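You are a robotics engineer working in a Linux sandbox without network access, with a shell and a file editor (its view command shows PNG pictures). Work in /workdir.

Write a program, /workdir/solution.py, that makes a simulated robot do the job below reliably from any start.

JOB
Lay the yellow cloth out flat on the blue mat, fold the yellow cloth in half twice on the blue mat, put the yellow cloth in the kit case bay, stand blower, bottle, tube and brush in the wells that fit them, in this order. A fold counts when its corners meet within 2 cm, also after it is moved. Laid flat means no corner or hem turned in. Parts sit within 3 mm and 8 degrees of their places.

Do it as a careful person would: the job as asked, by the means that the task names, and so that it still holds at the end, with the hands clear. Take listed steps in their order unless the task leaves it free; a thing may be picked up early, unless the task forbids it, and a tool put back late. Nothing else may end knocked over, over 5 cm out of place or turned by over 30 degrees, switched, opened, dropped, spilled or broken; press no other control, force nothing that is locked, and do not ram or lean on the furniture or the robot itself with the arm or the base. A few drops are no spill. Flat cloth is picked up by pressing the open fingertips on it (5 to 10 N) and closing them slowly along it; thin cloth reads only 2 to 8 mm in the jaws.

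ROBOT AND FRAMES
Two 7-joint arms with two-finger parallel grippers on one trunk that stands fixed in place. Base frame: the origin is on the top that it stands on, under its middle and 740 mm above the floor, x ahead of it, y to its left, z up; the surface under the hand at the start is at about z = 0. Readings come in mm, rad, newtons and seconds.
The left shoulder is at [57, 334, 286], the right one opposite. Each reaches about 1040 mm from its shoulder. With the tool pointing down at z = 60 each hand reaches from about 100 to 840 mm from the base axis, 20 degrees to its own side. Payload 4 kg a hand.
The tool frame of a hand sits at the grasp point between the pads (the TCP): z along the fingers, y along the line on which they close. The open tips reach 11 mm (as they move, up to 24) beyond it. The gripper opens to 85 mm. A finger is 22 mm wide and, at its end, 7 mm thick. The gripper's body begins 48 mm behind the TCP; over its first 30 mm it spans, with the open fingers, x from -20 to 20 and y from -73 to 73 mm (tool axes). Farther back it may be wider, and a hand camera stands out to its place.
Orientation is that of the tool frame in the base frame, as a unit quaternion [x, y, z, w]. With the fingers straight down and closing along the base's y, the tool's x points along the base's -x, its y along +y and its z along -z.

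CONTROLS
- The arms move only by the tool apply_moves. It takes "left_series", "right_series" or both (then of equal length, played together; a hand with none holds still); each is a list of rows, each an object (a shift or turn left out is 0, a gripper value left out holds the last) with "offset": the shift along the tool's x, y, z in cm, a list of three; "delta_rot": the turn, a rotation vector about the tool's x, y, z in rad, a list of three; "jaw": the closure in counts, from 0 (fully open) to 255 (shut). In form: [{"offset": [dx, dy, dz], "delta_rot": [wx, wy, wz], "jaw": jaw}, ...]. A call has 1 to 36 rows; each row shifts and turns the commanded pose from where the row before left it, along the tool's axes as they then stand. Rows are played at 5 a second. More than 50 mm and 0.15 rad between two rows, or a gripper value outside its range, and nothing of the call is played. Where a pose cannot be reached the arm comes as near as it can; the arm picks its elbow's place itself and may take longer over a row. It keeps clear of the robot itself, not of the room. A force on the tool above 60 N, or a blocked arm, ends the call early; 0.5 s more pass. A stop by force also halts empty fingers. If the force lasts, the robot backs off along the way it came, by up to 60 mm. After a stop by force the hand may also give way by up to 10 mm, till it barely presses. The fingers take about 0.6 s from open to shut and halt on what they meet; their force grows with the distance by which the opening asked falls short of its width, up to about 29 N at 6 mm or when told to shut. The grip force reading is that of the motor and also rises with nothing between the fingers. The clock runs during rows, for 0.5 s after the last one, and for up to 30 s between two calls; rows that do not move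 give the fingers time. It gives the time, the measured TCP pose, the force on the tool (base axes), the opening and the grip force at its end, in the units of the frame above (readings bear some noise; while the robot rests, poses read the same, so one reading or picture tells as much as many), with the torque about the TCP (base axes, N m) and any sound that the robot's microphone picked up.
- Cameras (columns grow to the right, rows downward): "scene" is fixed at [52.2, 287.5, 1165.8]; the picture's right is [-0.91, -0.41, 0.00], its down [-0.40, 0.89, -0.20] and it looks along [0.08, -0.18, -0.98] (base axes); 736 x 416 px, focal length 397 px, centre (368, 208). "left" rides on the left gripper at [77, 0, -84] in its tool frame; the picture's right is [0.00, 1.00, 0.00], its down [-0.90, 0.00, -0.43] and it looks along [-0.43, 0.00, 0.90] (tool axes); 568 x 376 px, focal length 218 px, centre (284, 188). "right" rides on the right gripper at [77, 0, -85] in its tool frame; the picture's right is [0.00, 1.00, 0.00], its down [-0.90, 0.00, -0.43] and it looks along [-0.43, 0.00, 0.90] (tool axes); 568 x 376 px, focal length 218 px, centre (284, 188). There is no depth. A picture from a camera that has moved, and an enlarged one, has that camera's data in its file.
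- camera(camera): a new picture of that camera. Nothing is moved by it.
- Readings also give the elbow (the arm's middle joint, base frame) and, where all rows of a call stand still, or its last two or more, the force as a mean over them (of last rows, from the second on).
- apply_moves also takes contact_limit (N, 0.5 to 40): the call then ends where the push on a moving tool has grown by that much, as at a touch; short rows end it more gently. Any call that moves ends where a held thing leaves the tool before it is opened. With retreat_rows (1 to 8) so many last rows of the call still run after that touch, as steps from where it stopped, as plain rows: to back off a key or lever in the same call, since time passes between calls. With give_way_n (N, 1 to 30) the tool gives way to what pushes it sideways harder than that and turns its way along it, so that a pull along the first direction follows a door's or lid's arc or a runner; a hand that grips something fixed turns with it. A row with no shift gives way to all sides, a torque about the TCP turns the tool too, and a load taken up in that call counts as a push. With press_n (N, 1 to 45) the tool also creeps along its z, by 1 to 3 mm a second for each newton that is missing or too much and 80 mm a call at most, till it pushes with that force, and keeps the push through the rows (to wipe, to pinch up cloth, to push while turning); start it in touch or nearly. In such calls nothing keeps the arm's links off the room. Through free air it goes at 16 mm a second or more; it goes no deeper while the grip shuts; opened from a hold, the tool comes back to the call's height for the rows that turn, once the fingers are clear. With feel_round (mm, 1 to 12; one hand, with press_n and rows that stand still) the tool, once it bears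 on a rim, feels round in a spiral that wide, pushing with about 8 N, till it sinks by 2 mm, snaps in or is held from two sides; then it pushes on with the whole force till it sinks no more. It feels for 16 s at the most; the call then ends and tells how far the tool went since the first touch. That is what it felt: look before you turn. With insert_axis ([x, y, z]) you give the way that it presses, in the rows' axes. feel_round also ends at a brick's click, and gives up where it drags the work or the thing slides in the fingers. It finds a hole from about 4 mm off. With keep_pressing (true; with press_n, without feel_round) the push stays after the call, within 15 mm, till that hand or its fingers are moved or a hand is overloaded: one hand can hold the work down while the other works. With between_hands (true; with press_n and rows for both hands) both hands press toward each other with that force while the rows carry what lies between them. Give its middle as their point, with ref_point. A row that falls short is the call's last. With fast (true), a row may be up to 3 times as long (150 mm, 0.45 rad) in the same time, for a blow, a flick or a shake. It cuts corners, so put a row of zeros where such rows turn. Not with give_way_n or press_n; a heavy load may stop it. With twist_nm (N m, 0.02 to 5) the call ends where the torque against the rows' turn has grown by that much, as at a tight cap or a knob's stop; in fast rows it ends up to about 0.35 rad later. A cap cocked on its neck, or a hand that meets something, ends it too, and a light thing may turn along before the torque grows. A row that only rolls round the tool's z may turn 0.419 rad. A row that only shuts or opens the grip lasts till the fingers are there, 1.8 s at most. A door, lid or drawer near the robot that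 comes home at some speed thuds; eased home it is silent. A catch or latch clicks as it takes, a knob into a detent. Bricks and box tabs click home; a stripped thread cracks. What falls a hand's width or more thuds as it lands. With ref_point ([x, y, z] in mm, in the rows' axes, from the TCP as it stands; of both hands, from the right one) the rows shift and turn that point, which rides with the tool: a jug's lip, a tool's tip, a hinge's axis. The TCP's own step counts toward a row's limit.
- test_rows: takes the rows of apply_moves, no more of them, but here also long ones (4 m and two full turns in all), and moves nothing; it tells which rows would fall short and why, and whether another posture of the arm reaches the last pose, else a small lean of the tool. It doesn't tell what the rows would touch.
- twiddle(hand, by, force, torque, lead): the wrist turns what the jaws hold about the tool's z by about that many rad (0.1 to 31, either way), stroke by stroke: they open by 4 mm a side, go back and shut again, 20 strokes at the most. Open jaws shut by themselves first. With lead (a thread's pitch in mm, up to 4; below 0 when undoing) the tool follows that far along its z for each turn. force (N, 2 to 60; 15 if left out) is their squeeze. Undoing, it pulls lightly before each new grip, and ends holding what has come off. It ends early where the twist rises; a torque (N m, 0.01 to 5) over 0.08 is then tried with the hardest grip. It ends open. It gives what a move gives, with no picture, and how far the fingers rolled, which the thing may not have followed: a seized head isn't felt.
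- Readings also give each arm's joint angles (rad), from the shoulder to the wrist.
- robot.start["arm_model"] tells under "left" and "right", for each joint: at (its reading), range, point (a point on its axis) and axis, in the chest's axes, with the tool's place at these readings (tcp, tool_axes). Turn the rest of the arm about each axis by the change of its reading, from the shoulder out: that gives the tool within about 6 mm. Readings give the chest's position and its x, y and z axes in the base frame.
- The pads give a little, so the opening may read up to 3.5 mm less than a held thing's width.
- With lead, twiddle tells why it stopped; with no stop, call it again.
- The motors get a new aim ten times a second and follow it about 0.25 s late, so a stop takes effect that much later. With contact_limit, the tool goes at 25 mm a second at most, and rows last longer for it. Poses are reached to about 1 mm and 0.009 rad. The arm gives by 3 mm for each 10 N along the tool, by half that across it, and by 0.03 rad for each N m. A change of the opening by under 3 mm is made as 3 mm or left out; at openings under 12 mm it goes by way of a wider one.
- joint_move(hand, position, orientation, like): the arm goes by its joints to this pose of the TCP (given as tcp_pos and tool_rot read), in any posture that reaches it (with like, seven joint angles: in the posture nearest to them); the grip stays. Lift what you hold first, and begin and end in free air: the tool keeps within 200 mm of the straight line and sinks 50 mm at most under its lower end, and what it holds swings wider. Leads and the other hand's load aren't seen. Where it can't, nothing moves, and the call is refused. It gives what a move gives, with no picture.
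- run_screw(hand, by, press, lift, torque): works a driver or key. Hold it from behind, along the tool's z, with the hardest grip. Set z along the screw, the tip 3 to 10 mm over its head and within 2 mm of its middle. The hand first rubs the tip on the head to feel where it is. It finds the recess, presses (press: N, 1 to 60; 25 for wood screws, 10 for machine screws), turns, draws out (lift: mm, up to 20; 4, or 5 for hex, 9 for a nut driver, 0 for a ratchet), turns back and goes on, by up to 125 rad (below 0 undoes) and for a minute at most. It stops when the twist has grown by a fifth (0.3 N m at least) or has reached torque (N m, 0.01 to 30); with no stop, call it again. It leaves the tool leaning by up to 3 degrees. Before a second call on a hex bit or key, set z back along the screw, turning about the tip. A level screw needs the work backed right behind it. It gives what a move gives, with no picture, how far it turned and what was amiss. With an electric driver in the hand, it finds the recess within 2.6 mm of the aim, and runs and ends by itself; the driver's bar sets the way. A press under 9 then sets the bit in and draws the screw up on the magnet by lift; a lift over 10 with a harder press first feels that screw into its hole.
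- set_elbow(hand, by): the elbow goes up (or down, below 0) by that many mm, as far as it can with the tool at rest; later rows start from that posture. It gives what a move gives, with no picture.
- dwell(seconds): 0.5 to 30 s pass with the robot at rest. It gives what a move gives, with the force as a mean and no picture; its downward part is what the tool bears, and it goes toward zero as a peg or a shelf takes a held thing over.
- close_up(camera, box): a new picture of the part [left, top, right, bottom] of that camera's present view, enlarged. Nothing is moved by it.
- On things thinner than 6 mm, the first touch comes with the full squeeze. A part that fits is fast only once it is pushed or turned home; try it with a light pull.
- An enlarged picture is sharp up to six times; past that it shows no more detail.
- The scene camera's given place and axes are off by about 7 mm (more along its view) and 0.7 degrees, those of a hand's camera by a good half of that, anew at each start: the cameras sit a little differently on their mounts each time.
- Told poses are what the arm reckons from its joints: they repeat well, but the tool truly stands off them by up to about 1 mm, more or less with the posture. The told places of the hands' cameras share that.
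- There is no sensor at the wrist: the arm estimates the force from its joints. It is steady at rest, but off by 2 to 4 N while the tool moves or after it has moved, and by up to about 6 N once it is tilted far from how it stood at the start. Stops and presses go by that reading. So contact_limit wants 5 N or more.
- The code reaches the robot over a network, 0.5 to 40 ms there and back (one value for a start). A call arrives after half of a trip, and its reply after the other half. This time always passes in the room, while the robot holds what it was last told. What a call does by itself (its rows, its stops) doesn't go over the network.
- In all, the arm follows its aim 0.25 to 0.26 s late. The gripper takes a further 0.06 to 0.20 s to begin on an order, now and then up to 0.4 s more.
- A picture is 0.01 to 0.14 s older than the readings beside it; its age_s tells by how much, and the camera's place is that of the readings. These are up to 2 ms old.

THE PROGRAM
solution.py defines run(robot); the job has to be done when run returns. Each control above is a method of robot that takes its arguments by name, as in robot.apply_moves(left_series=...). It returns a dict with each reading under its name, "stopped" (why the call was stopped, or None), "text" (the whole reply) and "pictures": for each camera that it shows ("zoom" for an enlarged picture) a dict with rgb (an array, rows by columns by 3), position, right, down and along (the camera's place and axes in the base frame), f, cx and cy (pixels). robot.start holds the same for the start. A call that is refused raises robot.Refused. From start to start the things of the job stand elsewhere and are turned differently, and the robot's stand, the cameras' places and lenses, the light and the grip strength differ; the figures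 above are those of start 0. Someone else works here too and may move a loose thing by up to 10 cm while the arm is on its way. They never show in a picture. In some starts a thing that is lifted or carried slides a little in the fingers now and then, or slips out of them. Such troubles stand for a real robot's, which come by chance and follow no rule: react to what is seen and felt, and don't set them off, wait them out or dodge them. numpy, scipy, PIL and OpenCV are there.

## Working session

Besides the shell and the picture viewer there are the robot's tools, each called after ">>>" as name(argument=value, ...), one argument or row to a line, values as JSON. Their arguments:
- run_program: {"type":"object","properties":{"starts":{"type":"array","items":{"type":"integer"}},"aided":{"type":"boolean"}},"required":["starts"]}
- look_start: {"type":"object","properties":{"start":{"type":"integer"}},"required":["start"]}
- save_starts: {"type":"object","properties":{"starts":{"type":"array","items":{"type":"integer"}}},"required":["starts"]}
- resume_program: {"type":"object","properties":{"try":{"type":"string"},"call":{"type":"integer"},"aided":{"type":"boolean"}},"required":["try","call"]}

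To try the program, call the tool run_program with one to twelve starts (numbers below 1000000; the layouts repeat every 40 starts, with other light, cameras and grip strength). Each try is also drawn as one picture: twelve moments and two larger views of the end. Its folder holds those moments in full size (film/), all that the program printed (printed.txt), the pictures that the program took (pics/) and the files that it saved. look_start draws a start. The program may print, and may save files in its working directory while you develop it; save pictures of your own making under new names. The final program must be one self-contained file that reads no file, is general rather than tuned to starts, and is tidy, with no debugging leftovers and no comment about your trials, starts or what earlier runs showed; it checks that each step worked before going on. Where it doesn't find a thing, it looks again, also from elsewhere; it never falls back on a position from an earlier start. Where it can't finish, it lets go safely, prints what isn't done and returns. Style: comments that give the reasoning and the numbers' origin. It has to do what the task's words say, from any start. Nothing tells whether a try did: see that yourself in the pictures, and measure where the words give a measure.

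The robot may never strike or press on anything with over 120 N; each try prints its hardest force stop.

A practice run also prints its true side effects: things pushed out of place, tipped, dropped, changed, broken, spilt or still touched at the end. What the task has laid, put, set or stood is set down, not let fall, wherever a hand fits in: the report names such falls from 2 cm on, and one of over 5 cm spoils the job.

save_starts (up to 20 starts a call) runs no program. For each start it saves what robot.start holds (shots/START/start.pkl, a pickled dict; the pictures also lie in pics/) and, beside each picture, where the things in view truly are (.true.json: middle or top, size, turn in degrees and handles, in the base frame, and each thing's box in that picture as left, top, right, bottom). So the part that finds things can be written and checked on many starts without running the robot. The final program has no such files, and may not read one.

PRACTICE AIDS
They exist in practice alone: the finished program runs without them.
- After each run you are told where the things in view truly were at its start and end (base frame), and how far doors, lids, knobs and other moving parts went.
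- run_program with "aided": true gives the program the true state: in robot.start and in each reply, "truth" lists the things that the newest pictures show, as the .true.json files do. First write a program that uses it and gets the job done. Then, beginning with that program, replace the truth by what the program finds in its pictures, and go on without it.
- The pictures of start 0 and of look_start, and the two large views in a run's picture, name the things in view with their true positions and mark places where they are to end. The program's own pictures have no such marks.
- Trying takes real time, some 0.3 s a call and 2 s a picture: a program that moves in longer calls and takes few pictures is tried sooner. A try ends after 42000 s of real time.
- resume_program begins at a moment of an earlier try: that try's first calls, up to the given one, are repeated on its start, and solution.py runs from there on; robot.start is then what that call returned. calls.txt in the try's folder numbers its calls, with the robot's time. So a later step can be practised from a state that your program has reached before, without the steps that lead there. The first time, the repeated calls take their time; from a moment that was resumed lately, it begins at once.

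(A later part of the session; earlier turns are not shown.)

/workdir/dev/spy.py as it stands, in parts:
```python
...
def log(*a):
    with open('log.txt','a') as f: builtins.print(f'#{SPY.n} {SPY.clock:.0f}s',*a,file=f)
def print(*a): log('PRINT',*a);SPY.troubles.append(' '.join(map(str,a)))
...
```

```bash
cd /workdir; cat dev/outline.py; cat dev/spy.py dev/lib3.py dev/fold.py dev/full.py dev/e31.py; cat fl
```

```text
# ---------------------------------------------------------------- the cloth's outline

CLOTH = 310.0  # its side, measured when it lies flat


@dataclass(frozen=True, eq=False)
class Edge:
    """A straight stretch of the outline, with the cloth on its left."""
    start: np.ndarray
    end: np.ndarray

    @property
    def length(self):
        return float(np.linalg.norm(self.end - self.start))

    @property
    def along(self):
        return unit(self.end - self.start)

    @property
    def inward(self):
        return left_of(self.along)

    @property
    def middle(self):
        return (self.start + self.end) / 2


@dataclass(frozen=True, eq=False)
class Corner:
    """Where two straight stretches meet; gap is how far the outline stays short of that point."""
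    tip: np.ndarray
    before: Edge
    after: Edge
    gap: float

    @property
    def angle(self):
        return 180.0 - wrap(bearing(self.after.along) - bearing(self.before.along))

    @property
    def inward(self):
        return unit(self.after.along - self.before.along)


def fit_line(points):
    middle = points.mean(axis=0)
    along = np.linalg.svd(points - middle, full_matrices=False)[2][0]
    return middle, along * np.sign(along @ (points[-1] - points[0]))


def meeting(first, second):
    """Where two lines, each a point and a direction, cross."""
    (p, u), (q, v) = first, second
    return p + u * ((q - p) @ left_of(v)) / (u @ left_of(v) or 1e-9)


def largest_patch(cover):
    """The largest patch of a plan with 1 mm cells, and its border: anticlockwise, a point each mm."""
    labels, count = ndimage.label(ndimage.binary_opening(cover > 0.5))
    areas = np.bincount(labels.ravel())[1:]
    if count == 0 or areas.max() < 1500:
        raise Trouble("the yellow cloth wasn't found")
    mask = ndimage.binary_fill_holes(labels == 1 + np.argmax(areas))
    contours, _ = cv2.findContours(mask.astype(np.uint8), cv2.RETR_EXTERNAL, cv2.CHAIN_APPROX_NONE)
    line = ndimage.gaussian_filter1d(max(contours, key=len)[:, 0, ::-1].astype(float), 1.5, axis=0, mode="wrap")
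    if cv2.contourArea(line.astype(np.float32), oriented=True) < 0:
        line = line[::-1]
    line = np.vstack([line, line[:1]])
    way = np.concatenate([[0], np.cumsum(np.linalg.norm(np.diff(line, axis=0), axis=1))])
    return mask, np.column_stack([np.interp(np.arange(0, way[-1], 1.0), way, line[:, axis]) for axis in (0, 1)])


def bends_of(line):
    """How far a border turns outward at each point, between the 12 mm before and the 12 mm after."""
    back, ahead = line - np.roll(line, 12, axis=0), np.roll(line, -12, axis=0) - line
    return wrap(np.degrees(np.arctan2(ahead[:, 1], ahead[:, 0]) - np.arctan2(back[:, 1], back[:, 0])))


def sharp_bends(line):
    bend = bends_of(line)
    return np.flatnonzero((bend > 35) & (bend == ndimage.maximum_filter1d(bend, 21, mode="wrap")))


class Outline:
    """The cloth's footprint. Raised folds seem to cover more than they do, each view in another
    direction, so a spot counts only if all views that show it are yellow there."""

    def __init__(self, views, low, high, z=1.0):
        points = at_height(grid(low, high, 1.0), z)
        seen = np.array([view.shows(points) & view.clear_of_hand(points) for view in views])
        yellow = np.array([view.sample(view.colours["yellow"], points) for view in views])
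        self.mask, line = largest_patch(np.where(seen, yellow, 1.0).min(axis=0) * seen.any(axis=0))
        self.views, self.low, self.z, self.area = views, np.array(low, float), z, float(self.mask.sum())
        self.line, self.middle = self.low + line, self.low + np.argwhere(self.mask).mean(axis=0)

    def covers(self, xy):
        cells = np.round(np.asarray(xy) - self.low).astype(int)
        inside = np.all((cells >= 0) & (cells < self.mask.shape), axis=-1)
        cells = np.clip(cells, 0, np.array(self.mask.shape) - 1)
        return inside & self.mask[cells[..., 0], cells[..., 1]]

    def run_from(self, index, way, play=1.0):
        """The outline from a tip on, forward (way 1) or back (-1), for as long as it is straight."""
        points = self.line[(index + way * np.arange(5, 340)) % len(self.line)]
        for count in range(16, len(points), 4):
            middle, along = fit_line(points[:count])
            if np.abs((points[:count] - middle) @ left_of(along)).max() > play * (1.5 + 0.015 * count):
                return points[:max(count - int(9 * play), 12)]
        return points

    def rim(self, point, inward):
        """How far inward of this point the cloth begins, over the width of a finger."""
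        depths = np.arange(-14, 15)
        spots = point + np.arange(-8, 9, 4)[:, None, None] * left_of(inward) + depths[:, None] * inward
        return float(np.median(depths[0] - 0.5 + np.sum(~self.covers(spots), axis=1)))

    @cached_property
    def corners(self):
        """The outline's sharp outward bends."""
        corners = []
        for index in sharp_bends(self.line):
            runs = [self.run_from(index, way) for way in (-1, 1)]
            # Near the tip an edge is followed more closely than by the line through all of it.
            before, after = (fit_line(run[:40]) for run in runs)
            if abs(before[1] @ left_of(after[1])) > 0.3:
                tip = meeting(before, after)
                corners.append(Corner(tip, Edge(runs[0][-1], tip), Edge(tip, runs[1][-1]),
                                      float(np.linalg.norm(self.line - tip, axis=1).min())))
        return corners

    def stray(self, edge):
        """How far the outline strays from a straight edge."""
        return cdist(np.linspace(edge.start, edge.end, 40), self.line).min(axis=1).max()

    @property
    def square_corners(self):
        return [corner for corner in self.corners if abs(corner.angle - 90) < 20 and corner.gap < 7
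                and min(corner.before.length, corner.after.length) > 25]

    @cached_property
    def hems(self):
        """Whole sides of the cloth that lie free between two square corners, each with its flaws in mm."""
        hems = []
        for first, second in itertools.permutations(self.square_corners, 2):
            edge = Edge(first.tip, second.tip)
            if (abs(edge.length - CLOTH) < 25 and self.stray(edge) < 25
                    and min(first.after.along @ edge.along, second.before.along @ edge.along) > 0.93):
                hems.append((edge, abs(edge.length - CLOTH) + first.gap + second.gap
                             + (abs(first.angle - 90) + abs(second.angle - 90)) / 2))
        return hems

    @cached_property
    def hem_parts(self):
        """The fairly straight stretches that begin at a square corner."""
        parts = []
        for corner in self.square_corners:
            index = np.argmin(np.linalg.norm(self.line - corner.tip, axis=1))
            parts += [Edge(self.run_from(index, -1, 2)[-1], corner.tip), Edge(corner.tip, self.run_from(index, 1, 2)[-1])]
        return parts

    @cached_property
    def sides(self):
        """The four straight lines that fit the outline best, as edges in anticlockwise order."""
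        box = cv2.boxPoints(cv2.minAreaRect(self.line.astype(np.float32))).astype(float)
        box = box[np.argsort([bearing(point - self.middle) for point in box])]
        ends = [int(np.argmin(np.linalg.norm(self.line - point, axis=1))) for point in box]
        lines = []
        for first, last in zip(ends, np.roll(ends, -1)):
            count = (last - first) % len(self.line)
            lines.append(fit_line(np.roll(self.line, -first, axis=0)[count // 12:max(count - count // 12, 2)]))
        tips = [meeting(lines[i - 1], lines[i]) for i in range(4)]
        return [Edge(tips[i - 1], tips[i]) for i in range(4)]

    @property
    def side_pairs(self):
        """The lengths of the opposite sides."""
        return [(self.sides[first].length, self.sides[first + 2].length) for first in (0, 1)]

    @cached_property
    def ears(self):
        """Where two sides meet but the cloth's corner is turned in. The outline then stays far short of
        that point, or it has two bends of about 45 degrees; a corner that lies flat has one of 55 to 90."""
        ears, bends = [], bends_of(self.line)
        for index, edge in enumerate(self.sides):
            gaps = np.linalg.norm(self.line - edge.start, axis=1)
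            if gaps.min() > 12.5 or bends[gaps < gaps.min() + 14].max() < 54:
                ears.append(Corner(edge.start, self.sides[index - 1], edge, float(gaps.min())))
        return ears

    def side(self, outward):
        """The side that faces this way."""
        return min(self.sides, key=lambda edge: edge.inward @ heading(outward))

    def shift_in(self, view, point):
        """How far the cloth round this point has shifted in a new, closer view; None if it isn't there."""
        half, play = 30, 14
        near = grid(point - half, point + half + 0.5, 1.0)
        wide = at_height(grid(point - half - play, point + half + play + 0.5, 1.0), self.z)
        seen = (view.shows(wide) & view.clear_of_hand(wide, 0.08)).astype(np.float32)
        signs = seen * (2 * view.sample(view.colours["yellow"], wide) - 1)
        known = (2.0 * self.covers(near) - 1).astype(np.float32)
        agree = (cv2.matchTemplate(signs, known, cv2.TM_CCORR)
                 / np.maximum(cv2.matchTemplate(seen, np.ones_like(known), cv2.TM_CCORR), 0.4 * known.size))
        shifts = grid((-play, -play), (play + 1, play + 1), 1.0)
        best = np.unravel_index(np.argmax(agree - 0.002 * np.linalg.norm(shifts, axis=-1)), agree.shape)
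        log('shift', R0(shifts[best]), round(float(agree[best]), 2))
        return shifts[best] if agree[best] > 0.7 and np.abs(shifts[best]).max() < play else None
import time,pickle,os,traceback,builtins
NAMES={'blower':'air blower','bottle':'lens fluid bottle','tube':'swab tube','brush':'lens brush'}
ROUNDS=12;STOP=None;DEBUG=True
class Done(Exception): pass
class Spy:
    """dev wrapper: logs notable replies and keeps the truth"""
    def __init__(s,robot):
        global SPY;SPY=s
        s._r=robot;s.Refused=robot.Refused;s.start=dict(robot.start);s.truth={};s.clock=0;s.n=0;s.stages=[];s.troubles=[];s.k=0;s.pics=0
        s.resumed=s.start.get('clock',1)>0
        if s.resumed:
            s.start.update(s.dwell(seconds=.5))
            s.start['pictures']={c:s.camera(camera=c)['pictures'][c] for c in('scene','left','right')}
        s.note(s.start)
    def note(s,r):
        for t in r.get('truth') or []: s.truth[t['name']]=t
        s.clock=r.get('clock',s.clock)
    def __getattr__(s,k):
        f=getattr(s._r,k)
        def g(**kw):
            s.n+=1
            r=f(**kw);s.note(r)
            if k in('apply_moves','dwell','joint_move','set_elbow'):
                extra=[l[:170] for l in r['text'].split('\n') if not l.startswith(('left_','right_','chest','clock','left joints','right joints')) and 'changed by as much' not in l and 'so far' not in l]
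                if extra: log('   !',extra)
            if k=='test_rows' and ('every row is in reach' not in r['text'] or 'fall short' in r['text']): log('   test:',r['text'][:260].replace('\n',' '))
            return r
        return g
    def peek(s):
        if s.truth: s.camera(camera='scene')
    def cloth(s):
        t=s.truth.get('yellow cloth')
        return '' if t is None else f"{np.array(t['own_corners']).astype(int).tolist()} top {t['top_z']:.0f} open {t['lies_open']}".replace(', ',',')
    def spreadof(s):
        if 'yellow cloth' not in s.truth: return ''
        D=cdist(s.corners(),s.corners());pair=min(max(D[0,1],D[2,3]),max(D[0,3],D[1,2]))
        return f'MISS1 {pair:.0f}'*int(pair<80)+f' MISS2 {D.max():.0f}'*int(D.max()<140)
    def corners(s): return np.array(s.truth['yellow cloth']['own_corners'])
    def check_stop(s,c):
        if STOP and STOP(c): raise Done()
def log(*a):
    with open('log.txt','a') as f: builtins.print(f'#{SPY.n} {SPY.clock:.0f}s',*a,file=f)
def print(*a): log('PRINT',*a);SPY.troubles.append(' '.join(map(str,a)))
def R0(x,d=0): return str(np.round(np.array(x,float),d).tolist() if d else np.round(np.array(x,float)).astype(int).tolist()).replace(' ','')
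def miss(t):
    u=SPY.truth.get(NAMES[t.name])
    return '' if u is None else 'err'+R0(t.point(t.height/2)-u['centre'],1)+(f"tilt{u['tilt']}" if u['tilt'] else '')
def true_hold(hold,pose): return miss(hold.thing(pose))
def true_well(name,well):
    u=SPY.truth.get('kit case')
    return '' if u is None else R0(well-Case(np.array(u['centre'][:2]),u['yaw']-90).well(name),1)
def dump_hold(views,hold,pose):
    ims=[]
    for v in views:
        im=v.picture['rgb'].copy()
        for p in v.project(hold.thing(pose).rims.reshape(-1,3)): cv2.circle(im,tuple(int(x) for x in np.clip(p,-9999,9999)),0,(255,255,0),1)
        ims.append(cv2.resize(im,(426,282)))
    cv2.imwrite(f'hold{SPY.n:03d}.jpg',np.hstack(ims)[...,::-1])
def dump(o,c,scale=1.2):
    half=max(np.ptp(o.line,axis=0).max()/2+25,130);scale=240/half;mid=(o.line.min(0)+o.line.max(0))/2
    pts=grid(mid-half,mid+half,1/scale)[::-1,::-1];v=o.views[0];name=f'o{SPY.k:02d}';SPY.k+=1
    im=np.ascontiguousarray(np.dstack([v.sample(v.picture['rgb'][...,k],at_height(pts,o.z)) for k in range(3)]).astype(np.uint8))
    px=lambda p:tuple(int(round(v)) for v in((pts[0,0]-p[:2])*scale)[::-1])
    for p in o.line[::4]: cv2.circle(im,px(p),0,(255,255,255),1)
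    for e,f in o.hems: cv2.line(im,px(e.start-5*e.inward),px(e.end-5*e.inward),(0,255,0),1)
    if 'yellow cloth' in SPY.truth:
        for q in SPY.corners(): cv2.circle(im,px(q),3,(255,0,255),1)
    cv2.putText(im,f'{o.area/9e4:.2f} #{SPY.n}',(3,44),0,.6,(255,255,255),1)
    cv2.imwrite(name+'.png',im[...,::-1]);log('look',name)
    pickle.dump([(v.camera,dict(v.picture),SITE.eyes.mounts[v.camera]) for v in o.views]+[SPY.truth.get('yellow cloth')],open(name+'.pkl','wb'))
def key_of(r): return '/workdir/dev/state/%.3f.pkl'%r.start['pictures']['scene']['position'].sum()
def keep(s):
    pickle.dump((s.eyes.mounts,(s.case.centre,s.case.turn),s.far,s.right),open(key_of(s.robot),'wb'))
def site_for(r):
    global SITE
    SITE=s=Site(r)
    if r.resumed: s.eyes.mounts,c,s.far,s.right=pickle.load(open(key_of(r),'rb'));s.case=Case(*c)
    else: s.survey();keep(s)
    return s
NS=[0]
def dump_scan(grip,views):
    pickle.dump((grip,[(y,v.camera,dict(v.picture),SITE.eyes.mounts[v.camera]) for y,v in views.items()],SPY.truth.get('yellow cloth')),open(f'scan{NS[0]}.pkl','wb'));NS[0]+=1
def guarded(f):
    def run(robot):
        r=Spy(robot)
        try: f(r);end='ok'
        except Done: end='stop'
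        except Exception as e: log('\n'.join(l[:160] for l in traceback.format_exc().split('\n') if '^^' not in l and '~~' not in l));end=repr(e)[:150]
        builtins.print(end,f'{r.clock:.0f}s stages',''.join(map(str,r.stages)),'troubles',len(r.troubles))
    return run
def variant():
    import fcntl
    with open('/workdir/dev/state/queue','r+') as f:
        fcntl.flock(f,fcntl.LOCK_EX);L=f.read().strip().split('\n');f.seek(0);f.truncate();f.write('\n'.join(L[1:])+'\n')
    v=eval('dict('+L[0]+')');log('VARIANT',v,time.strftime('%X'));return v
SHOTS=[]
def shot(s,hand,box=None,w=500):
    v=s.eyes.look(hand,box) if box is not None else s.eyes.look(hand)
    im=v.picture['rgb'];im=cv2.resize(im,(w,w*376//568),interpolation=cv2.INTER_AREA)
    SHOTS.append(im);rows=[SHOTS[i:i+2]+[im*0]*(2-len(SHOTS[i:i+2])) for i in range(0,len(SHOTS),2)]
    cv2.imwrite('side.png',np.vstack([np.hstack(r) for r in rows])[...,::-1]);return v
def arc_pinch(c,poses,opening,slide=(0,0),to=0,step=5,depth=None):
    depth=PRESS if depth is None else depth
    P=lambda w:{h:p.moved(at_height(-np.asarray(slide)*w/opening,-(depth[h] if isinstance(depth,dict) else depth))+(tip_reach(0)-tip_reach(w))*p.axes[:,2]) for h,p in poses.items()}
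    a=c.arms;a.go(Step(shifted(P(opening),z=13),speed=120),Step(P(opening),speed=30),Step(rows=2))
    log('F',[R0(a.force(h)) for h in poses],[R0(a.readings[h+'_wrist_torque'],2) for h in poses],'z',R0([(a.pose(h).pos+tip_reach(opening)*a.pose(h).axes[:,2]-tips_of(poses[h]))[2] for h in poses],2),'lean',[R0(a.pose(h).lean-poses[h].lean,2) for h in poses])
    a.go(*(Step(P(w),dict.fromkeys(poses,w)) for w in np.linspace(opening,to,int((opening-to)/step)+1)[1:]),Step(rows=2),Step(shifted(P(to),z=7),speed=30),Step(rows=2))
    log('pinch',[a.width(h) for h in poses]);return {h:a.width(h) for h in poses}
def cached_look(c,key):
    f=f'/workdir/dev/state/outline_{key}.pkl'
    if os.path.exists(f):
        o=Outline.__new__(Outline);o.__dict__.update(pickle.load(open(f,'rb')));return o
    o=c.look();pickle.dump({k:getattr(o,k) for k in('mask','low','z','area','line','middle')},open(f,'wb'));return o
def both(s,tag,hands=HANDS):
    for h in hands: shot(s,h,w=400)
    SPY.peek();log(tag,SPY.cloth(),SPY.spreadof(),R0(tips_of(s.arms.pose('left'))),[s.arms.width(h) for h in HANDS])

def VAR(): return int(SPY.start['pictures']['scene']['position'].sum()*10)%3
def keep_view(v,*a):
    pickle.dump(((v.camera,dict(v.picture),SITE.eyes.mounts[v.camera]),a,SPY.truth.get('yellow cloth')),open(f'c{SPY.n:03d}.pkl','wb'))
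@guarded
def run(r):
    global STOP,ROUNDS
    ROUNDS=40
    STOP=lambda c:r.clock>(390 if c.stage==0 else 600) and c.stage!=4
    s=site_for(r);c=Cloth(s);p=Parts(s)
    p.clear_mat(c.look())
    c.finish()
@guarded
def run(r):
    global STOP,ROUNDS
    ROUNDS=40
    STOP=lambda c:r.clock>(900 if c.stage==0 else 1250) and c.stage!=4
    s=site_for(r);c=Cloth(s);p=Parts(s)
    p.clear_mat(c.look())
    c.finish()
    p.locate()
    for n in WELLS: p.stand(n)
    s.withdraw();both(s,'END',[])
@guarded
def run(r):
    global STOP,ROUNDS
    V=variant();s=site_for(r);c=Cloth(s);c.stage=V.get('stage',0);ROUNDS=5
    STOP=lambda c:c.stage==0
    c.finish()
#!/bin/bash
# fl RUN_start [width]: the folding episodes
awk '/ STAGE [1-3]/{f=1} {if(f)print} / STAGE [04]/{f=0}' /workdir/runs/$1/log.txt | grep -vE "look o|unwind|shift|OFF|hanging| way " | tr -d "'" | sed 's/PRINT Trying again/T/; s/ top / t/; s/ open / o/' | cut -c1-${2:-135}
```

```bash
cd /workdir; sed -n 20,60p dev/cloth_v047.py; sed -n 262,329p dev/cloth_v047.py; cat dev/t36.py; python3 dev/t36.py 047 | head -30
```

```text
class Pinch:
    """A way to take hold of flat cloth. On an edge it closes across the edge, with the outer
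    fingertip that far on the cloth (bite) and the inner one at rest."""
    opening: float
    bite: float = None
    layers: int = 1

    @property
    def depth(self):
        return self.bite + self.opening


HEM = Pinch(28.0, bite=3.0)  # narrower ones often push up no ridge
MIDDLE = Pinch(36.0)
# Friction takes only the layer that is touched. So on folded cloth the outer finger starts
# on the mat and scoops: it pushes all the hems before it, which buckles them up together.
SCOOP_TWO = Pinch(42.0, bite=-6.0, layers=2)
SCOOP_FOUR = Pinch(50.0, bite=-6.0, layers=4)


def holding(point, yaw, lean):
    """The pose that has the shut fingertips' middle at this point."""
    pose = Pose(point, yaw, lean)
    return pose.moved(-tip_reach(0) * pose.axes[:, 2])


def tips_at(point, yaw, tilt):
    """The pose with the shut fingertips' middle above this point, and their lowest edge at its height."""
    return holding(point + HALF_FINGER * abs(np.sin(np.radians(tilt))) * UP, yaw, tilt * heading(yaw))


def tips_of(pose):
    return pose.pos + tip_reach(0) * pose.axes[:, 2]


def eased(hand, pose):
    """The pose, leant about its fingertips as little as it takes to be in reach."""
    away = unit((pose.wrist - SHOULDER[hand])[:2])
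    options = (holding(tips_of(pose), pose.yaw, pose.lean + way * more * away) for more in range(0, 41, 4) for way in (1, -1))
    return next((option for option in options if in_reach(hand, option)), pose)

                                    {hand: marks[index] for hand, index in ends.items()}))
                    break
        return cheapest(way for way in ways if pinch.layers == 1 or self.can_scoop(way, pinch))

    @staticmethod
    def slide_of(pinch, mark):
        """How far the hands slide while they shut. On an edge the inner fingers stay put, so the cloth isn't dragged."""
        return np.zeros(2) if pinch.bite is None else pinch.opening / 2 * mark.inward

    def trailing_way(self, marks, pinch, lead, hang, end, outward, run):
        """The way to lift the cloth by these marks till it hangs free, and to trail it down for the length
        of run till the hands are at either side of end. What faced the bearing lead then faces outward."""
        points, back, swing = np.array([mark.point for mark in marks]), -heading(outward), wrap(outward - lead)
        start, end = points.mean(axis=0), at_height(end, self.floor(end))

        def station(middle, share):
            return middle + turned(points - start, share * swing)

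        # The hands rise over the cloth's middle, so that it isn't dragged.
        up = at_height(start[:2] + 0.45 * hang * np.mean([mark.inward for mark in marks], axis=0), hang + CASE_TOP)
        up[0] = max(up[0], NEAR)
        top = end + at_height(run * back, hang + CASE_TOP - end[2])
        stations = [points, station(start + [0.1, 0.1, 0.3] * (up - start), 0)]
        stations += [station(up + share * (top - up), share) for share in np.linspace(0, 1, int(abs(swing) / 25) + 3)]
        stations += [station(end + at_height(far * back, z), 1)
                     for far, z in ((run, hang), (run - 0.3 * hang, 0.76 * hang), (30, 25), (8, 8), (0, 0))]
        return self.pair_way(marks, stations, pinch)

    def take(self, outline, way, pinch):
        """Pinches the cloth at the way's marks, after a last look from just above. Returns the
        hands' poses there and their openings, or None if they can't go that way after all."""
        slide, poses = self.slide_of(pinch, way.marks["left"]), {}
        scooped = [step.poses for step in self.scoop_steps(way.poses[0], way.marks, pinch) if step.poses] if pinch.layers > 1 else []
        for limit in (30, 10):
            self.site.unwind(limit)
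            self.site.travel(shifted(way.poses[0], -slide, 70), pinch.opening)
            if self.arms.can_follow(scooped[::2] + way.poses):
                break
        else:
            return None
        log('way', round(way.cost), [(round(p.yaw), round(p.lean @ heading(p.yaw))) for q in (way.poses[0], way.poses[-1]) for p in q.values()])
        for hand, mark in way.marks.items():
            shift = outline.shift_in(self.site.eyes.look(hand, box_round(mark.rim, 55, 0, 5)), mark.rim + 8 * mark.inward)
            if shift is None:
                raise Trouble("the cloth is no longer where it was")
            shift, pose = shift + outline.rim(mark.rim, mark.inward) * mark.inward, way.poses[0][hand]
            poses[hand] = pose.moved(at_height(shift, 0))
            if not self.has_room(hand, poses[hand].moved(at_height(-slide, 0)), pinch.opening + 4, 5):
                return None
        return poses, self.scoop(poses, way.marks, pinch) if pinch.layers > 1 else self.pinch(poses, pinch.opening, slide)

    def trail(self, way, taken):
        """Carries the cloth along the way, from the poses in which it was taken. Returns the last poses."""
        more = np.linalg.norm(span_of(taken)) - np.linalg.norm(span_of(way.poses[0])) - SLACK
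        path = [spaced(poses, more) for poses in way.poses[1:]]
        self.arms.go(*(Step(poses, speed=150) for poses in path[:-4]), Step(rows=4))
        if DEBUG: SPY.peek(); log('hanging', [self.arms.width(h) for h in HANDS], SPY.spreadof())
        self.arms.go(*(Step(poses, speed=speed) for poses, speed in zip(path[-4:-1], (110, 140, 70))))
        return path[-1]

    def let_fall_over(self, poses, outward, layers):
        """Lets go of a crease. It stands up between the fingers, so the rear ones then push it over."""
        ahead, z = heading(outward), 0.8 * layers
        self.arms.go(Step(shifted(poses, z=z), speed=40), Step(shifted(poses, 9 * ahead, z), dict.fromkeys(HANDS, 18), rows=3),
                     Step(rows=1), Step(shifted(poses, 28 * ahead, z + 7), speed=40), Step(shifted(poses, 30 * ahead, 80)))

    # ------------------------------------------------------------ laying it flat

import re,glob,sys,json,numpy as np
def rows(d):
    for l in open(d+'/log.txt'):
        m=re.search(r'STAGE (\d) (\[\[.*?\]\])',l)
        if m: yield int(m.group(1)),np.array(json.loads(m.group(2)),float)
def shear(C):
    o=np.argsort(np.arctan2(*(C[:,:2]-C[:,:2].mean(0)).T[::-1]));P=C[o,:2]  # near-right, far-right, far-left, near-left
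    u=(P[1]-P[0]+P[2]-P[3])/2;v=(P[3]-P[0]+P[2]-P[1])/2
    return o,np.degrees(np.arcsin(u@v/np.linalg.norm(u)/np.linalg.norm(v))),np.degrees(np.arctan2(u[1],u[0]))
for r in sys.argv[1:]:
  for d in sorted(glob.glob(f'/workdir/runs/{r}_start*')):
    R=list(rows(d))
    for (s,C),(s2,D) in zip(R,R[1:]):
        if s==1 and s2!=1:
            o,g,t=shear(C);D=D[o]
            print(d[-11:],f'shear {g:5.1f} turn {t:5.1f} z',C[o,2].astype(int),'->',s2,'near',(D[0]-D[3]).astype(int),'far',(D[1]-D[2]).astype(int),'y',int(D[:,1].mean()))
/047_start0 shear  -2.0 turn  -2.9 z [2 2 1 5] -> 2 near [18 -3  5] far [8 2 1] y -70
047_start12 shear  -1.2 turn   1.9 z [ 1  1 15  8] -> 2 near [0 0 1] far [-5 -2  0] y -71
/047_start2 shear  -2.2 turn  -5.6 z [4 1 1 6] -> 2 near [-1 27  5] far [-7 -7  1] y -73
/047_start3 shear  -3.0 turn  -0.9 z [1 2 2 2] -> 0 near [15  0  0] far [ 20 -10   4] y -58
/047_start3 shear   3.6 turn   3.1 z [ 1  1  3 12] -> 2 near [-13 -14   0] far [-12   0  -4] y -67
/047_start4 shear  -2.8 turn  -1.0 z [ 8  1  1 12] -> 2 near [11  1 10] far [ 9 -1  0] y -69
/047_start5 shear  -2.2 turn  -5.5 z [1 1 1 1] -> 2 near [13 -1  3] far [ 5 -1 -1] y -70
```

```bash
cd /workdir; cat dev/survey.py; cat dev/t24.py; cat dev/fake.py
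```

```text
# ---------------------------------------------------------------- the survey


CRUISE = 190.0  # TCP height at which fingers and camera pass over the tallest thing, the blower (116)
# The mast's foot and the arms' bases, as stacks of balls.
POSTS = (np.array([(x, y, z) for x, y in ((0, 0), (60, 330), (60, -330)) for z in range(0, 200, 30)], float),
         np.repeat([68.0, 55.0, 55.0], 7))


class Site:
    """The robot with what it has learnt of the table: the case, the mat's edges and the cameras' corrections."""

    def __init__(self, robot):
        self.robot = robot
        self.arms = Arms(robot)
        self.eyes = Eyes(robot, self.arms)
        self.case, self.far, self.right = None, None, None
        self.things, self.stood = {}, []  # by name; the names of those that stand in their wells

    def others(self, but):
        return [POSTS] + [thing.balls for name, thing in self.things.items() if name != but]

    def clearance(self, balls, but=None):
        """The least gap between these balls and the case's walls, the robot's posts and the things."""
        middles, radii = balls
        local = self.case.local(middles)
        outside = np.linalg.norm(np.maximum(np.abs(local) - CASE_HALF, 0), axis=1)
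        inside = np.maximum(np.min(BAY_HALF - np.abs(local - BAY_MIDDLE), axis=1), 0)
        walls = np.hypot(outside + inside, np.maximum(middles[:, 2] - CASE_TOP, 0))
        return min(np.min(walls - radii), *(gap_between(balls, other) for other in self.others(but)))

    def over_case(self):
        """A pose from which the left camera has all wells in sight, ahead of its fingers."""
        return tilted([370, self.case.centre[1] + 125, 390], 90, 25)

    def follow_case(self, view):
        """Checks in a whole view that the case is where it was, and finds it anew if it isn't."""
        empty = [name for name in WELLS if name not in self.stood] or list(WELLS)[-1:]
        wells = measure_wells(view, self.case, empty)
        if len(wells) < min(len(empty), 2):
            case, match = match_case(view, self.case.turn + np.arange(-32, 33, 2))
            log('case anew', R0(case.centre), case.turn, round(match, 2))
            if match > 0.45 and np.abs(case.outline() - self.case.outline()).max() > 6:
                self.move_case(fit_case(case, measure_wells(view, case, empty)))

    def move_case(self, case):
        self.case = case
        self.things.update({name: standing(name, case.well(name), CASE_FLOOR) for name in self.stood})

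    def lookout(self, y, reaches):
        """Poses from which the cameras look down on the mat from either side of y. Each sees 420 mm
        toward the other and 60 the other way, where its fingers begin. From x = 380 on, the
        upper arms lean forward, away from where the first joint winds."""
        return {hand: tilted([x, y + 195 * SIDE[hand], 380], 70 * SIDE[hand], 25) for hand, x in zip(HANDS, reaches)}

    def way_to(self, goal, opening=JAW_MAX):
        """A way through the air to these poses on which the empty hands keep apart; None if there is none."""
        now = self.arms.aim
        goal = {**now, **goal}
        high = {hand: now[hand].raised(max(CRUISE - now[hand].pos[2], 0)) for hand in HANDS}
        over = {hand: goal[hand].raised(max(CRUISE - goal[hand].pos[2], 0)) for hand in HANDS}

        def apart(poses):
            between = (poses["left"].pos - poses["right"].pos) * [1, 1, 0]
            shift = unit(between) * max(380 - np.linalg.norm(between), 0) / 2
            return {hand: poses[hand].moved(SIDE[hand] * shift) for hand in HANDS}

        # At the ends of this line, high over the table, each hand can turn any way.
        free = {hand: Pose([420, 230 * SIDE[hand], 330], high[hand].yaw) for hand in HANDS}
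        detours = [[], [apart(over)], [apart(high)], [apart(high), apart(over)]]
        detours += [[apart(high), {**apart(high), hand: apart(over)[hand]}, apart(over)] for hand in HANDS]
        detours += [[free, {hand: replace(free[hand], yaw=over[hand].yaw) for hand in HANDS}]]
        widest = max(opening, *self.arms.jaw.values())
        least = min(4, hands_gap(high, widest) - 2, hands_gap(over, widest) - 2)
        for detour in detours:
            way = [high, *detour, over, goal]
            passed = [poses for first, last in zip(way, way[1:-1]) for poses in along_way(first, last)]
            if all(hands_gap(poses, widest) > least for poses in passed) and self.arms.can_follow(way):
                return way
        return None

    def unwind(self, limit):
        """Moves close by a shoulder wind that arm's first joint toward its stop. While it is unwound
        the hand may sink by 50 mm, so it is first lifted."""
        wound = [hand for hand in HANDS if self.arms.winding(hand) > limit]
        low = {hand: pose.raised(CRUISE + 50 - pose.pos[2]) for hand, pose in self.arms.aim.items() if pose.pos[2] < CRUISE + 45}
        if wound and low:
            self.arms.move(Step(low), Step(rows=1))
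        for hand in wound:
            self.arms.unwind(hand)

    def travel(self, goal, opening=JAW_MAX):
        for limit in (50, 12):
            self.unwind(limit)
            way = self.way_to(goal, opening)
            if way:
                self.arms.settle(Step(way[0]), *(Step(poses, dict.fromkeys(HANDS, opening)) for poses in way[1:]))
                return
        raise Trouble("no clear way was found for the hands")

    def withdraw(self):
        """Opens the jaws a little wider than they stand, and lifts the hands straight off the table."""
        self.arms.move(Step(jaws={hand: min(self.arms.width(hand) + 20, JAW_MAX) for hand in HANDS}, rows=4))
        self.arms.move(Step({hand: pose.raised(max(CRUISE - pose.pos[2], 0)) for hand, pose in self.arms.aim.items()}, speed=100))

    def find_case(self):
        for x, y in ((420, 60), (380, 160), (460, -40)):
            self.travel({hand: tilted([x, y + 140 * SIDE[hand], 330], 30 * SIDE[hand], 25) for hand in HANDS})
            views = [self.eyes.look(camera) for camera in self.eyes.mounts]
            case, match = max((match_case(view) for view in views), key=lambda result: result[1])
            if match > 0.6:
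                return case, views
        raise Trouble("the kit case wasn't found")

    def survey(self):
        """Sees the wells and the mat's edges with each hand turned several ways, which shows up the
        errors of its camera's mount: they turn with the hand, and the table doesn't."""
        case, views = self.find_case()
        strip = case.place(STRIP_MIDDLE)

        def over(dx, dy, z, yaw, tilt):
            return tilted(at_height(strip + [dx, dy], z), yaw, tilt)

        views += [self.eyes.look(camera, case.strip_box()) for camera in self.eyes.mounts]
        aside = tilted([430, strip[1] + 200, 400], 90, 25)
        for left, right, near in ((over(60, 60, 230, 75, 25), over(100, -520, 300, -100, 25), "left"),
                                  (over(50, 40, 300, 170, 12), over(100, -480, 300, -175, 15), "left"),
                                  (aside, over(20, -100, 190, -85, 30), "right"),
                                  (aside, over(70, -100, 190, -25, 10), "right")):
            self.unwind(50)
            self.arms.settle(Step({"left": left, "right": right}))
            views += [self.eyes.look(near, case.strip_box()), self.eyes.look(near)]
            if near == "left":
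                views.append(self.eyes.look("right"))
        self.case, self.far, self.right = calibrate(self.eyes, views, case)
from fake import *
class O:
    def __init__(s,*a): s.R=rect(*a)
    def side(s,b): return s.R[int(b)%360]
class A(Arms):
    def __init__(s): s.aim={h:Pose([400,200*SIDE[h],380],90*SIDE[h]) for h in HANDS};s.jaw=dict.fromkeys(HANDS,85.);s.t=0;s.bad=0;s.gap=s.ag=99;s.ez=0
    def move(s,*steps,**o):
        hands=[h for h in HANDS if any(h in {**(q.poses or {}),**(q.jaws or {})} for q in steps)];assert hands
        rows=s.rows_for(steps,hands);s.t+=.2*len(rows)+.5
        for r,aim,jaw in rows:
            b=[h for h in hands if not in_reach(h,aim[h],170)]
            if b and not s.bad: print('   BAD',b,aim[b[0]].pos.round(),round(aim[b[0]].yaw),aim[b[0]].lean.round(),plain_posture(b[0],aim[b[0]]).round())
            if arms_gap(aim)<s.ag: s.at=aim['right'].pos.round()
            s.bad+=len(b);s.ag=min(s.ag,arms_gap(aim));s.gap=min(s.gap,hands_gap(aim,max(jaw.values())),*(SITE.clearance(hand_balls(aim[h],jaw[h])) for h in hands))
        _,s.aim,s.jaw=rows[-1]
    def pose(s,h): return s.aim[h]
    def width(s,h): return 2.
    def winding(s,h): return 0
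    def can_follow(s,w): return True
E0=G['eased']
def ez(h,p):
    q=E0(h,p);SITE.arms.ez=max(SITE.arms.ez,np.linalg.norm(q.lean-p.lean));return q
G['eased']=ez;G['VAR']=lambda:2
for cx,cy in((345,260),(345,360),(295,260),(295,360)):
    SITE=s=site(cx,cy);s.arms=A();s.eyes=types.SimpleNamespace(look=lambda *a:None);c=Cloth(s);m=c.middle
    c.corner_seen=lambda h,g,*a:g+.5
    def go(n,stage,*r):
        c.stage=stage;c.advance(O(*r));a=s.arms
        print(' ',n,round(a.t),'bad',a.bad,'gap',round(a.gap),round(a.ag),a.at,'ez',round(a.ez),end=' |');a.t=a.bad=a.ez=0;a.gap=a.ag=99;a.aim={h:Pose([400,200*SIDE[h],380],70*SIDE[h]) for h in HANDS}
    go('F1',FLAT,m[0]-155,m[0]+155,m[1]-155,m[1]+155)
    go('T2',STRIP,m[0]-155,m[0]+155,-129,26)
    go('stow',PACKET,s.far-171,s.far-16,-77,77);print()
from off import *
G=code('core','vision','survey','outline','hang','cloth','parts');G['log']=lambda *a:None;G['DEBUG']=False;G['R0']=lambda *a:''
globals().update({k:v for k,v in G.items() if not k.startswith('__')})
import types,time
def site(cx,cy):
    s=Site.__new__(Site);s.case=Case(np.array([cx,cy],float),0);s.far=cx+186;s.right=cy-732;s.things={};s.stood=[]
    s.arms=types.SimpleNamespace(aim={h:Pose([400,200*SIDE[h],380],90*SIDE[h]) for h in HANDS});return s
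def show(w): return None if w is None else (round(w.cost),w.ends['left'],[(round(p.yaw),round(float(p.lean@heading(p.yaw)))) for q in(w.poses[0],w.poses[-1]) for p in q.values()])
def rect(x0,x1,y0,y1):
    P=np.array([[x1,y0],[x1,y1],[x0,y1],[x0,y0]],float)
    return {b:Edge(P[i],P[(i+1)%4]) for i,b in enumerate((0,90,180,270))}
if __name__=='__main__':
  for cx,cy in((345,360),(295,360),(345,260),(295,260)):
    c=Cloth(site(cx,cy));m=c.middle;print('==',cx,cy,m)
    R=rect(m[0]-155,m[0]+155,m[1]-155,m[1]+155)
    for b,out in((0,0),(180,180),(90,0),(90,180),(270,0),(270,180)):
        t=time.time();end=m+155*heading(out);run=min(end[0]-29-NEAR,370) if out==0 else 335
        print('spread',b,out,show(c.trailing_way(R[b],281,end,out,run)),round(time.time()-t,1))
    def fold(R,o,layers):
        start,end=pinch_points(R[o],29),pinch_points(R[(o+180)%360],29,4+3*layers)[::-1]
        t=time.time();print('fold',o,show(c.pair_way([start+s*(end-start)+90*np.sin(np.pi*s)*UP for s in np.linspace(0,1,11)])),round(time.time()-t,1))
    fold(R,180,1)
    R=rect(m[0],m[0]+155,m[1]-155,m[1]+155);fold(R,90,2);fold(R,270,2)
    for y in(m[1]-150,m[1]):
        R=rect(m[0],m[0]+150,y,y+155);print('stow',show(c.trailing_way(R[0],133,c.site.case.place(BAY_MIDDLE+[75,0]),0,135)))
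```

```bash
cd /workdir; for r in 056 057 058; do for d in runs/${r}_start*; do echo -n "${d#runs/}: "; grep -E "sides|STAGE" $d/log.txt | awk '/sides/{a=$(NF-1); e=$(NF-2)} /STAGE/{if(!f){printf "%s:%d/%s ", $2, a*100, e; if($4==1){f=1;printf "FLAT"}}}'; echo; done; done | cut -c1-200
```

```text
056_start13: 95s:22/1 180s:74/1 308s:42/3 352s:70/1 396s:97/0 FLAT
056_start14: 95s:17/3 188s:45/3 226s:76/0 276s:98/0 FLAT
056_start15: 103s:19/2 193s:46/1 297s:60/1 329s:96/0 FLAT
056_start16: 101s:15/2 206s:59/2 238s:86/1 342s:63/0 374s:98/0 FLAT
056_start17: 94s:19/2 176s:51/4 206s:98/0 FLAT
056_start18: 86s:25/2 176s:34/2 230s:42/0 370s:40/3 407s:45/3 441s:56/1 471s:92/0 514s:99/0 FLAT
056_start19: 78s:22/4 169s:67/1 299s:65/2 349s:75/2 462s:61/2 512s:56/1 618s:51/4 718s:70/2 750s:96/0 FLAT
056_start20: 56s:18/2 161s:62/2 193s:98/0 FLAT
056_start21: 139s:18/3 241s:38/3 281s:59/3 323s:98/0 FLAT
056_start22: 102s:16/2 127s:19/3 219s:33/3 262s:67/2 305s:98/2 332s:98/2 362s:99/1 377s:100/2 427s:34/3 515s:40/2 550s:82/3 677s:75/2 710s:94/0 740s:94/0 760s:92/0 789s:93/2 812s:95/1 846s:94/3 880s:9
056_start23: 82s:19/4 162s:62/3 201s:83/0 234s:98/0 FLAT
056_start24: 111s:19/3 224s:37/3 324s:49/4 364s:42/3 478s:60/2 515s:64/2 552s:66/1 595s:91/1 611s:93/0 650s:95/1 667s:95/0 708s:99/1 726s:99/0 FLAT
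057_start0: 138s:16/1 223s:68/1 256s:98/0 FLAT
057_start14: 95s:17/2 181s:33/3 219s:68/1 281s:77/3 314s:96/0 FLAT
057_start15: 105s:19/2 191s:41/2 274s:77/2 330s:89/2 368s:90/1 410s:95/1 426s:96/0 FLAT
057_start17: 95s:19/2 181s:47/4 272s:61/1 338s:72/1 379s:101/0 FLAT
057_start2: 107s:19/3 214s:36/4 247s:82/1 298s:20/2 387s:80/2 419s:96/1 435s:97/1 469s:98/2 493s:100/1 
057_start20: 60s:18/2 144s:76/2 181s:95/0 225s:97/0 FLAT
057_start21: 135s:18/3 225s:47/3 259s:97/0 FLAT
057_start23: 80s:19/4 162s:50/3 264s:47/3 384s:32/3 468s:18/4 550s:15/4 
057_start25: 83s:15/1 175s:33/4 227s:54/2 324s:34/3 360s:30/4 455s:40/3 549s:65/4 
057_start26: 77s:26/2 174s:63/1 207s:98/0 FLAT
057_start27: 99s:16/3 192s:45/3 248s:69/2 407s:62/2 452s:97/1 468s:99/1 507s:97/0 
057_start3: 135s:16/2 233s:42/3 347s:37/3 467s:81/0 500s:99/0 FLAT
058_start0: 121s:16/1 208s:80/1 241s:98/0 FLAT
058_start14: 96s:17/2 184s:41/3 217s:82/2 359s:36/4 454s:64/2 
058_start16: 103s:15/2 202s:65/4 235s:95/1 252s:96/0 FLAT
058_start18: 83s:25/3 186s:26/3 274s:52/3 307s:96/0 FLAT
058_start19: 83s:22/4 161s:72/2 272s:75/2 302s:99/0 FLAT
058_start20: 57s:18/2 147s:40/3 187s:60/0 232s:95/1 246s:98/0 FLAT
058_start21: 132s:18/3 227s:64/3 329s:78/2 391s:89/3 
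058_start26: 82s:25/3 158s:85/1 302s:30/3 382s:19/1 467s:27/3 
058_start40: 119s:16/2 217s:78/1 248s:99/0 FLAT
058_start60: 59s:18/2 167s:75/0 200s:98/0 FLAT
058_start61: 123s:18/3 213s:55/3 329s:72/2 362s:98/1 385s:98/1 418s:99/1 
058_start66: 82s:26/2 199s:69/1 232s:98/1 249s:99/0 FLAT
```

```bash
cd /workdir; cat > dev/t37.py <<'E'
import re,glob,sys,json,numpy as np
# per T2 episode: pair offsets (top minus bottom) through the steps
for r in sys.argv[1:]:
  for d in sorted(glob.glob(f'/workdir/runs/{r}_start*')):
    st=0;out=None
    for l in open(d+'/log.txt'):
        m=re.search(r's (STAGE \d|\w+) (\[\[.*?\]\])',l)
        if not m or m.group(1) in('sides','tips'): continue
        C=np.array(json.loads(m.group(2)),float);tag=m.group(1)
        if C.shape!=(4,3): continue
        if tag.startswith('STAGE'):
            if out: print(d[-11:],*out)
            out=None
            if tag[-1]=='2':
                o=np.argsort(C[:,0]);near,far=o[:2],o[2:];top=far[np.argmax(C[far,2])];bot=far[far!=top][0]
                nt=near[(near-top)%2==1][0];nb=near[near!=nt][0];out=[]
        if out is not None and tag in('STAGE 2','ready','shut','hung','half'):
            f=lambda v:str(v.astype(int).tolist()).replace(' ','')
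            out.append(tag[:2]+f(C[top]-C[bot])+f(C[nt]-C[nb]))
E
python3 dev/t37.py 056 058 | cut -c1-170
```

```text
056_start13 ST[4,2,1][-6,-5,-4] re[3,5,3][-5,-5,-4] sh[0,3,-2][-6,-6,-4] ha[0,3,-1][-2,-7,7] ha[0,3,-1][-2,-7,7] ha[0,3,-1][-2,-6,7]
056_start14 ST[-9,20,1][0,1,0] re[-2,5,26][2,1,0] sh[12,6,27][1,1,0] ha[-1,7,29][-1,-4,-2]
056_start15 ST[-12,-19,1][7,-8,2]
056_start15 ST[-14,-9,4][8,-3,4] re[-9,-9,9][9,-2,4] sh[2,-14,8][13,3,5] ha[0,-15,6][-11,11,-2]
056_start16 ST[-6,13,0][-1,2,1] re[-8,7,4][7,-4,0] sh[4,10,10][7,-4,0] ha[-1,10,10][-13,-17,0] ha[-1,10,10][-13,-18,0] ha[0,11,10][-13,-17,0]
056_start17 ST[-3,-10,2][18,-18,1] re[5,-3,7][25,-12,0] sh[7,-2,20][24,-12,0] ha[-55,161,102][-67,106,9] ha[-57,161,101][-66,106,9] ha[-56,160,101][-65,106,9]
056_start18 ST[2,16,3][12,7,-3] re[2,11,1][11,7,-3] sh[2,11,8][11,7,-4] ha[-1,11,7][-10,-2,6]
056_start19 ST[-4,-13,7][0,-21,-3] re[-3,-9,9][0,-19,-3] sh[-17,-17,-21][-2,-19,-4] ha[-6,-18,-26][13,3,-6]
056_start20 ST[6,-22,5][-18,-11,-1] re[4,-15,1][-17,-11,-1] sh[0,5,0][-18,-11,-1] ha[0,5,1][7,-1,4]
056_start21 ST[-10,12,3][3,8,1] re[-5,9,0][7,2,1] sh[-3,8,-5][7,1,2] ha[-1,8,-6][-6,-3,0]
056_start23 ST[-17,39,8][-6,14,3] re[-14,38,1][-2,4,5] sh[-13,35,-8][-1,4,5] ha[-5,87,-88][10,56,4] ha[-2,87,-88][11,56,4] ha[-1,86,-88][11,56,4]
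056_start24 ST[26,20,7][2,9,-2] re[19,22,-15][0,5,-1] sh[-3,20,-7][0,5,-1] ha[1,20,-7][16,-31,-8]
/058_start0 ST[-8,-7,15][-2,18,-1] re[-8,11,14][1,24,-1] sh[7,24,16][1,22,-1] hu[0,25,17][-20,22,-4] ha[0,24,17][3,26,3]
058_start16 ST[-11,-1,12][-2,26,1] re[-9,4,17][5,35,2] sh[-1,6,0][3,35,2] hu[-1,6,-1][-18,36,0] ha[-1,6,-1][3,39,-1]
058_start18 ST[-1,18,2][10,11,12] re[3,20,-3][24,24,9] sh[-2,22,-4][24,24,10] hu[0,21,-5][-30,24,35] ha[-1,21,-5][-31,41,0] hu[-1,21,-5][-28,36,33] ha[-1,21,-5][-28,41,2]
058_start19 ST[-2,3,7][0,7,-1] re[0,1,5][9,19,-1] sh[2,1,6][9,19,-1] hu[-1,0,6][-1,26,5] ha[0,0,6][-6,15,0]
058_start20 ST[3,1,3][0,7,-2] re[2,1,1][0,7,-3] sh[5,-9,11][3,11,-3] hu[0,-9,11][-13,24,12] ha[-1,-9,12][-14,31,-2]
058_start40 ST[-7,-9,19][-7,-7,14] re[-4,-11,15][-4,-4,13] sh[1,-5,6][1,1,13] hu[-1,-5,5][-40,10,7] ha[-1,-4,5][-4,13,-8]
```

```bash
cd /workdir; sed -n 1,18p dev/cloth_v047.py; sed -n 74,100p dev/cloth_v047.py; cat dev/ed.py; for s in 0 3 4 5 12 2; do grep -A14 "fold 1" runs/047_start$s/log.txt | grep -E "fold 1|way|pinch|hanging|STAGE" | head -5 | cut -c1-150; done
```

```text
# ---------------------------------------------------------------- handling the cloth

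PRESS = 0.8       # the arm gives 3 mm for 10 N: this and the cloth's 1.7 mm press with about 8 N
INSET = 16.0      # of a pinch from the corner: half a finger and a margin
SLACK = 3.0       # left between two grips, since taut cloth would be pulled out of one
LOOP = 7.0        # of the lower half goes into the crease's loop when it is trailed down
DOUBLE = 2.55     # a ridge of one layer reads 1.6 to 2.4 in the jaws, one of two layers 2.6 to 3.8
LAYER, TIP_THICK = 0.67, 7.0
EMPTY = 0.25      # shut jaws read 0.0, and 0.7 more for each layer between them
NEAR = 125.0      # the least x for hanging cloth, which then clears the mast's foot
HANG = np.array([350.0, 40.0, 470.0])  # the cloth's diagonal (424) then hangs clear of the case
HANG_YAWS = 135.0 + np.arange(-150, 151, 30)
WATCH = tilted([350, -220, 215], -90, 75)
ASIDE = tilted([430, -330, 250], -90, 45)
LEANS = sorted(itertools.product((0, 5, -5, 10, -10, 15, -15, 20, -20, 28, 35), repeat=2), key=np.linalg.norm)
HEAP, FLAT, STRIP, PACKET, STOWED = range(5)



def span_of(poses):
    return tips_of(poses["left"]) - tips_of(poses["right"])


def spaced(poses, by):
    """Both hands' poses, this much further apart."""
    return {hand: pose.moved(SIDE[hand] * by / 2 * unit(span_of(poses))) for hand, pose in poses.items()}


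@dataclass(frozen=True, eq=False)
class Mark:
    """Where a hand is to hold the cloth: this deep inside a point of the rim."""
    rim: np.ndarray
    inward: np.ndarray
    depth: float

    @property
    def point(self):
        return at_height(self.rim + self.depth * self.inward, 0)


def edge_marks(edge, pinch):
    return [Mark(rim, edge.inward, pinch.depth)
            for rim in (edge.start + INSET * edge.along, edge.end - INSET * edge.along)]


def edit(p,*pairs):
    p='/workdir/dev/'+p+'.py';s=open(p).read()
    for a,b in pairs:
        if isinstance(a,tuple):
            i=s.index(a[0]);j=s.index(a[1],i) if a[1] else len(s);s=s[:i]+b+s[j:]
        else:
            assert a in s,(p,a);s=s.replace(a,b)
    open(p,'w').write(s)
#178 246s fold 1 -4
#182 252s way 4 [(-4, 0), (-4, 0), (0, 0), (0, 0)]
#185 258s pinch [2.0, 2.0]
#187 262s hanging [2.0, 2.0] MISS1 20
#201 277s STAGE 2 [[195,-69,2],[512,-72,2],[520,-70,3],[213,-72,7]] top 12 open 0.5 MISS1 19
#166 236s fold 1 -1
#170 242s way 4 [(-1, 0), (-1, 0), (0, 0), (0, 0)]
#173 257s pinch [2.0, 1.6]
#175 262s hanging [2.0, 1.6] MISS1 28
#189 276s STAGE 0 [[527,-52,5],[507,-42,1],[204,-70,2],[219,-70,2]] top 16 open 0.5 MISS1 23
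#260 367s fold 1 -1
#263 371s way 4 [(-1, 0), (-1, 0), (0, 0), (0, 0)]
#266 391s pinch [2.1, 2.1]
#268 396s hanging [2.1, 2.1] MISS1 26
#282 410s STAGE 2 [[517,-71,7],[206,-67,13],[195,-68,3],[508,-70,7]] top 14 open 0.5 MISS1 15
#214 332s fold 1 174
#218 339s way 5 [(174, 0), (-6, 0), (180, 0), (0, 0)]
#221 359s pinch [2.0, 1.7]
#223 363s hanging [2.0, 1.7] MISS1 23
#238 385s STAGE 2 [[466,-74,1],[160,-68,4],[147,-67,1],[461,-73,2]] top 13 open 0.49 MISS1 13
#309 514s fold 1 2
#312 519s way 4 [(2, 0), (2, 0), (0, 0), (0, 0)]
#315 524s pinch [2.0, 2.0]
#317 529s hanging [2.0, 2.0] MISS1 17
#331 543s STAGE 2 [[201,-71,3],[201,-71,2],[513,-70,1],[508,-72,1]] top 15 open 0.49 MISS1 5
#193 282s fold 1 176
#196 288s way 5 [(176, 0), (-4, 0), (180, 0), (0, 0)]
#199 298s pinch [1.9, 1.9]
#201 302s hanging [1.9, 1.9] MISS1 31
#216 324s STAGE 2 [[462,-77,2],[157,-59,6],[158,-86,1],[469,-70,1]] top 14 open 0.5 MISS1 27
```

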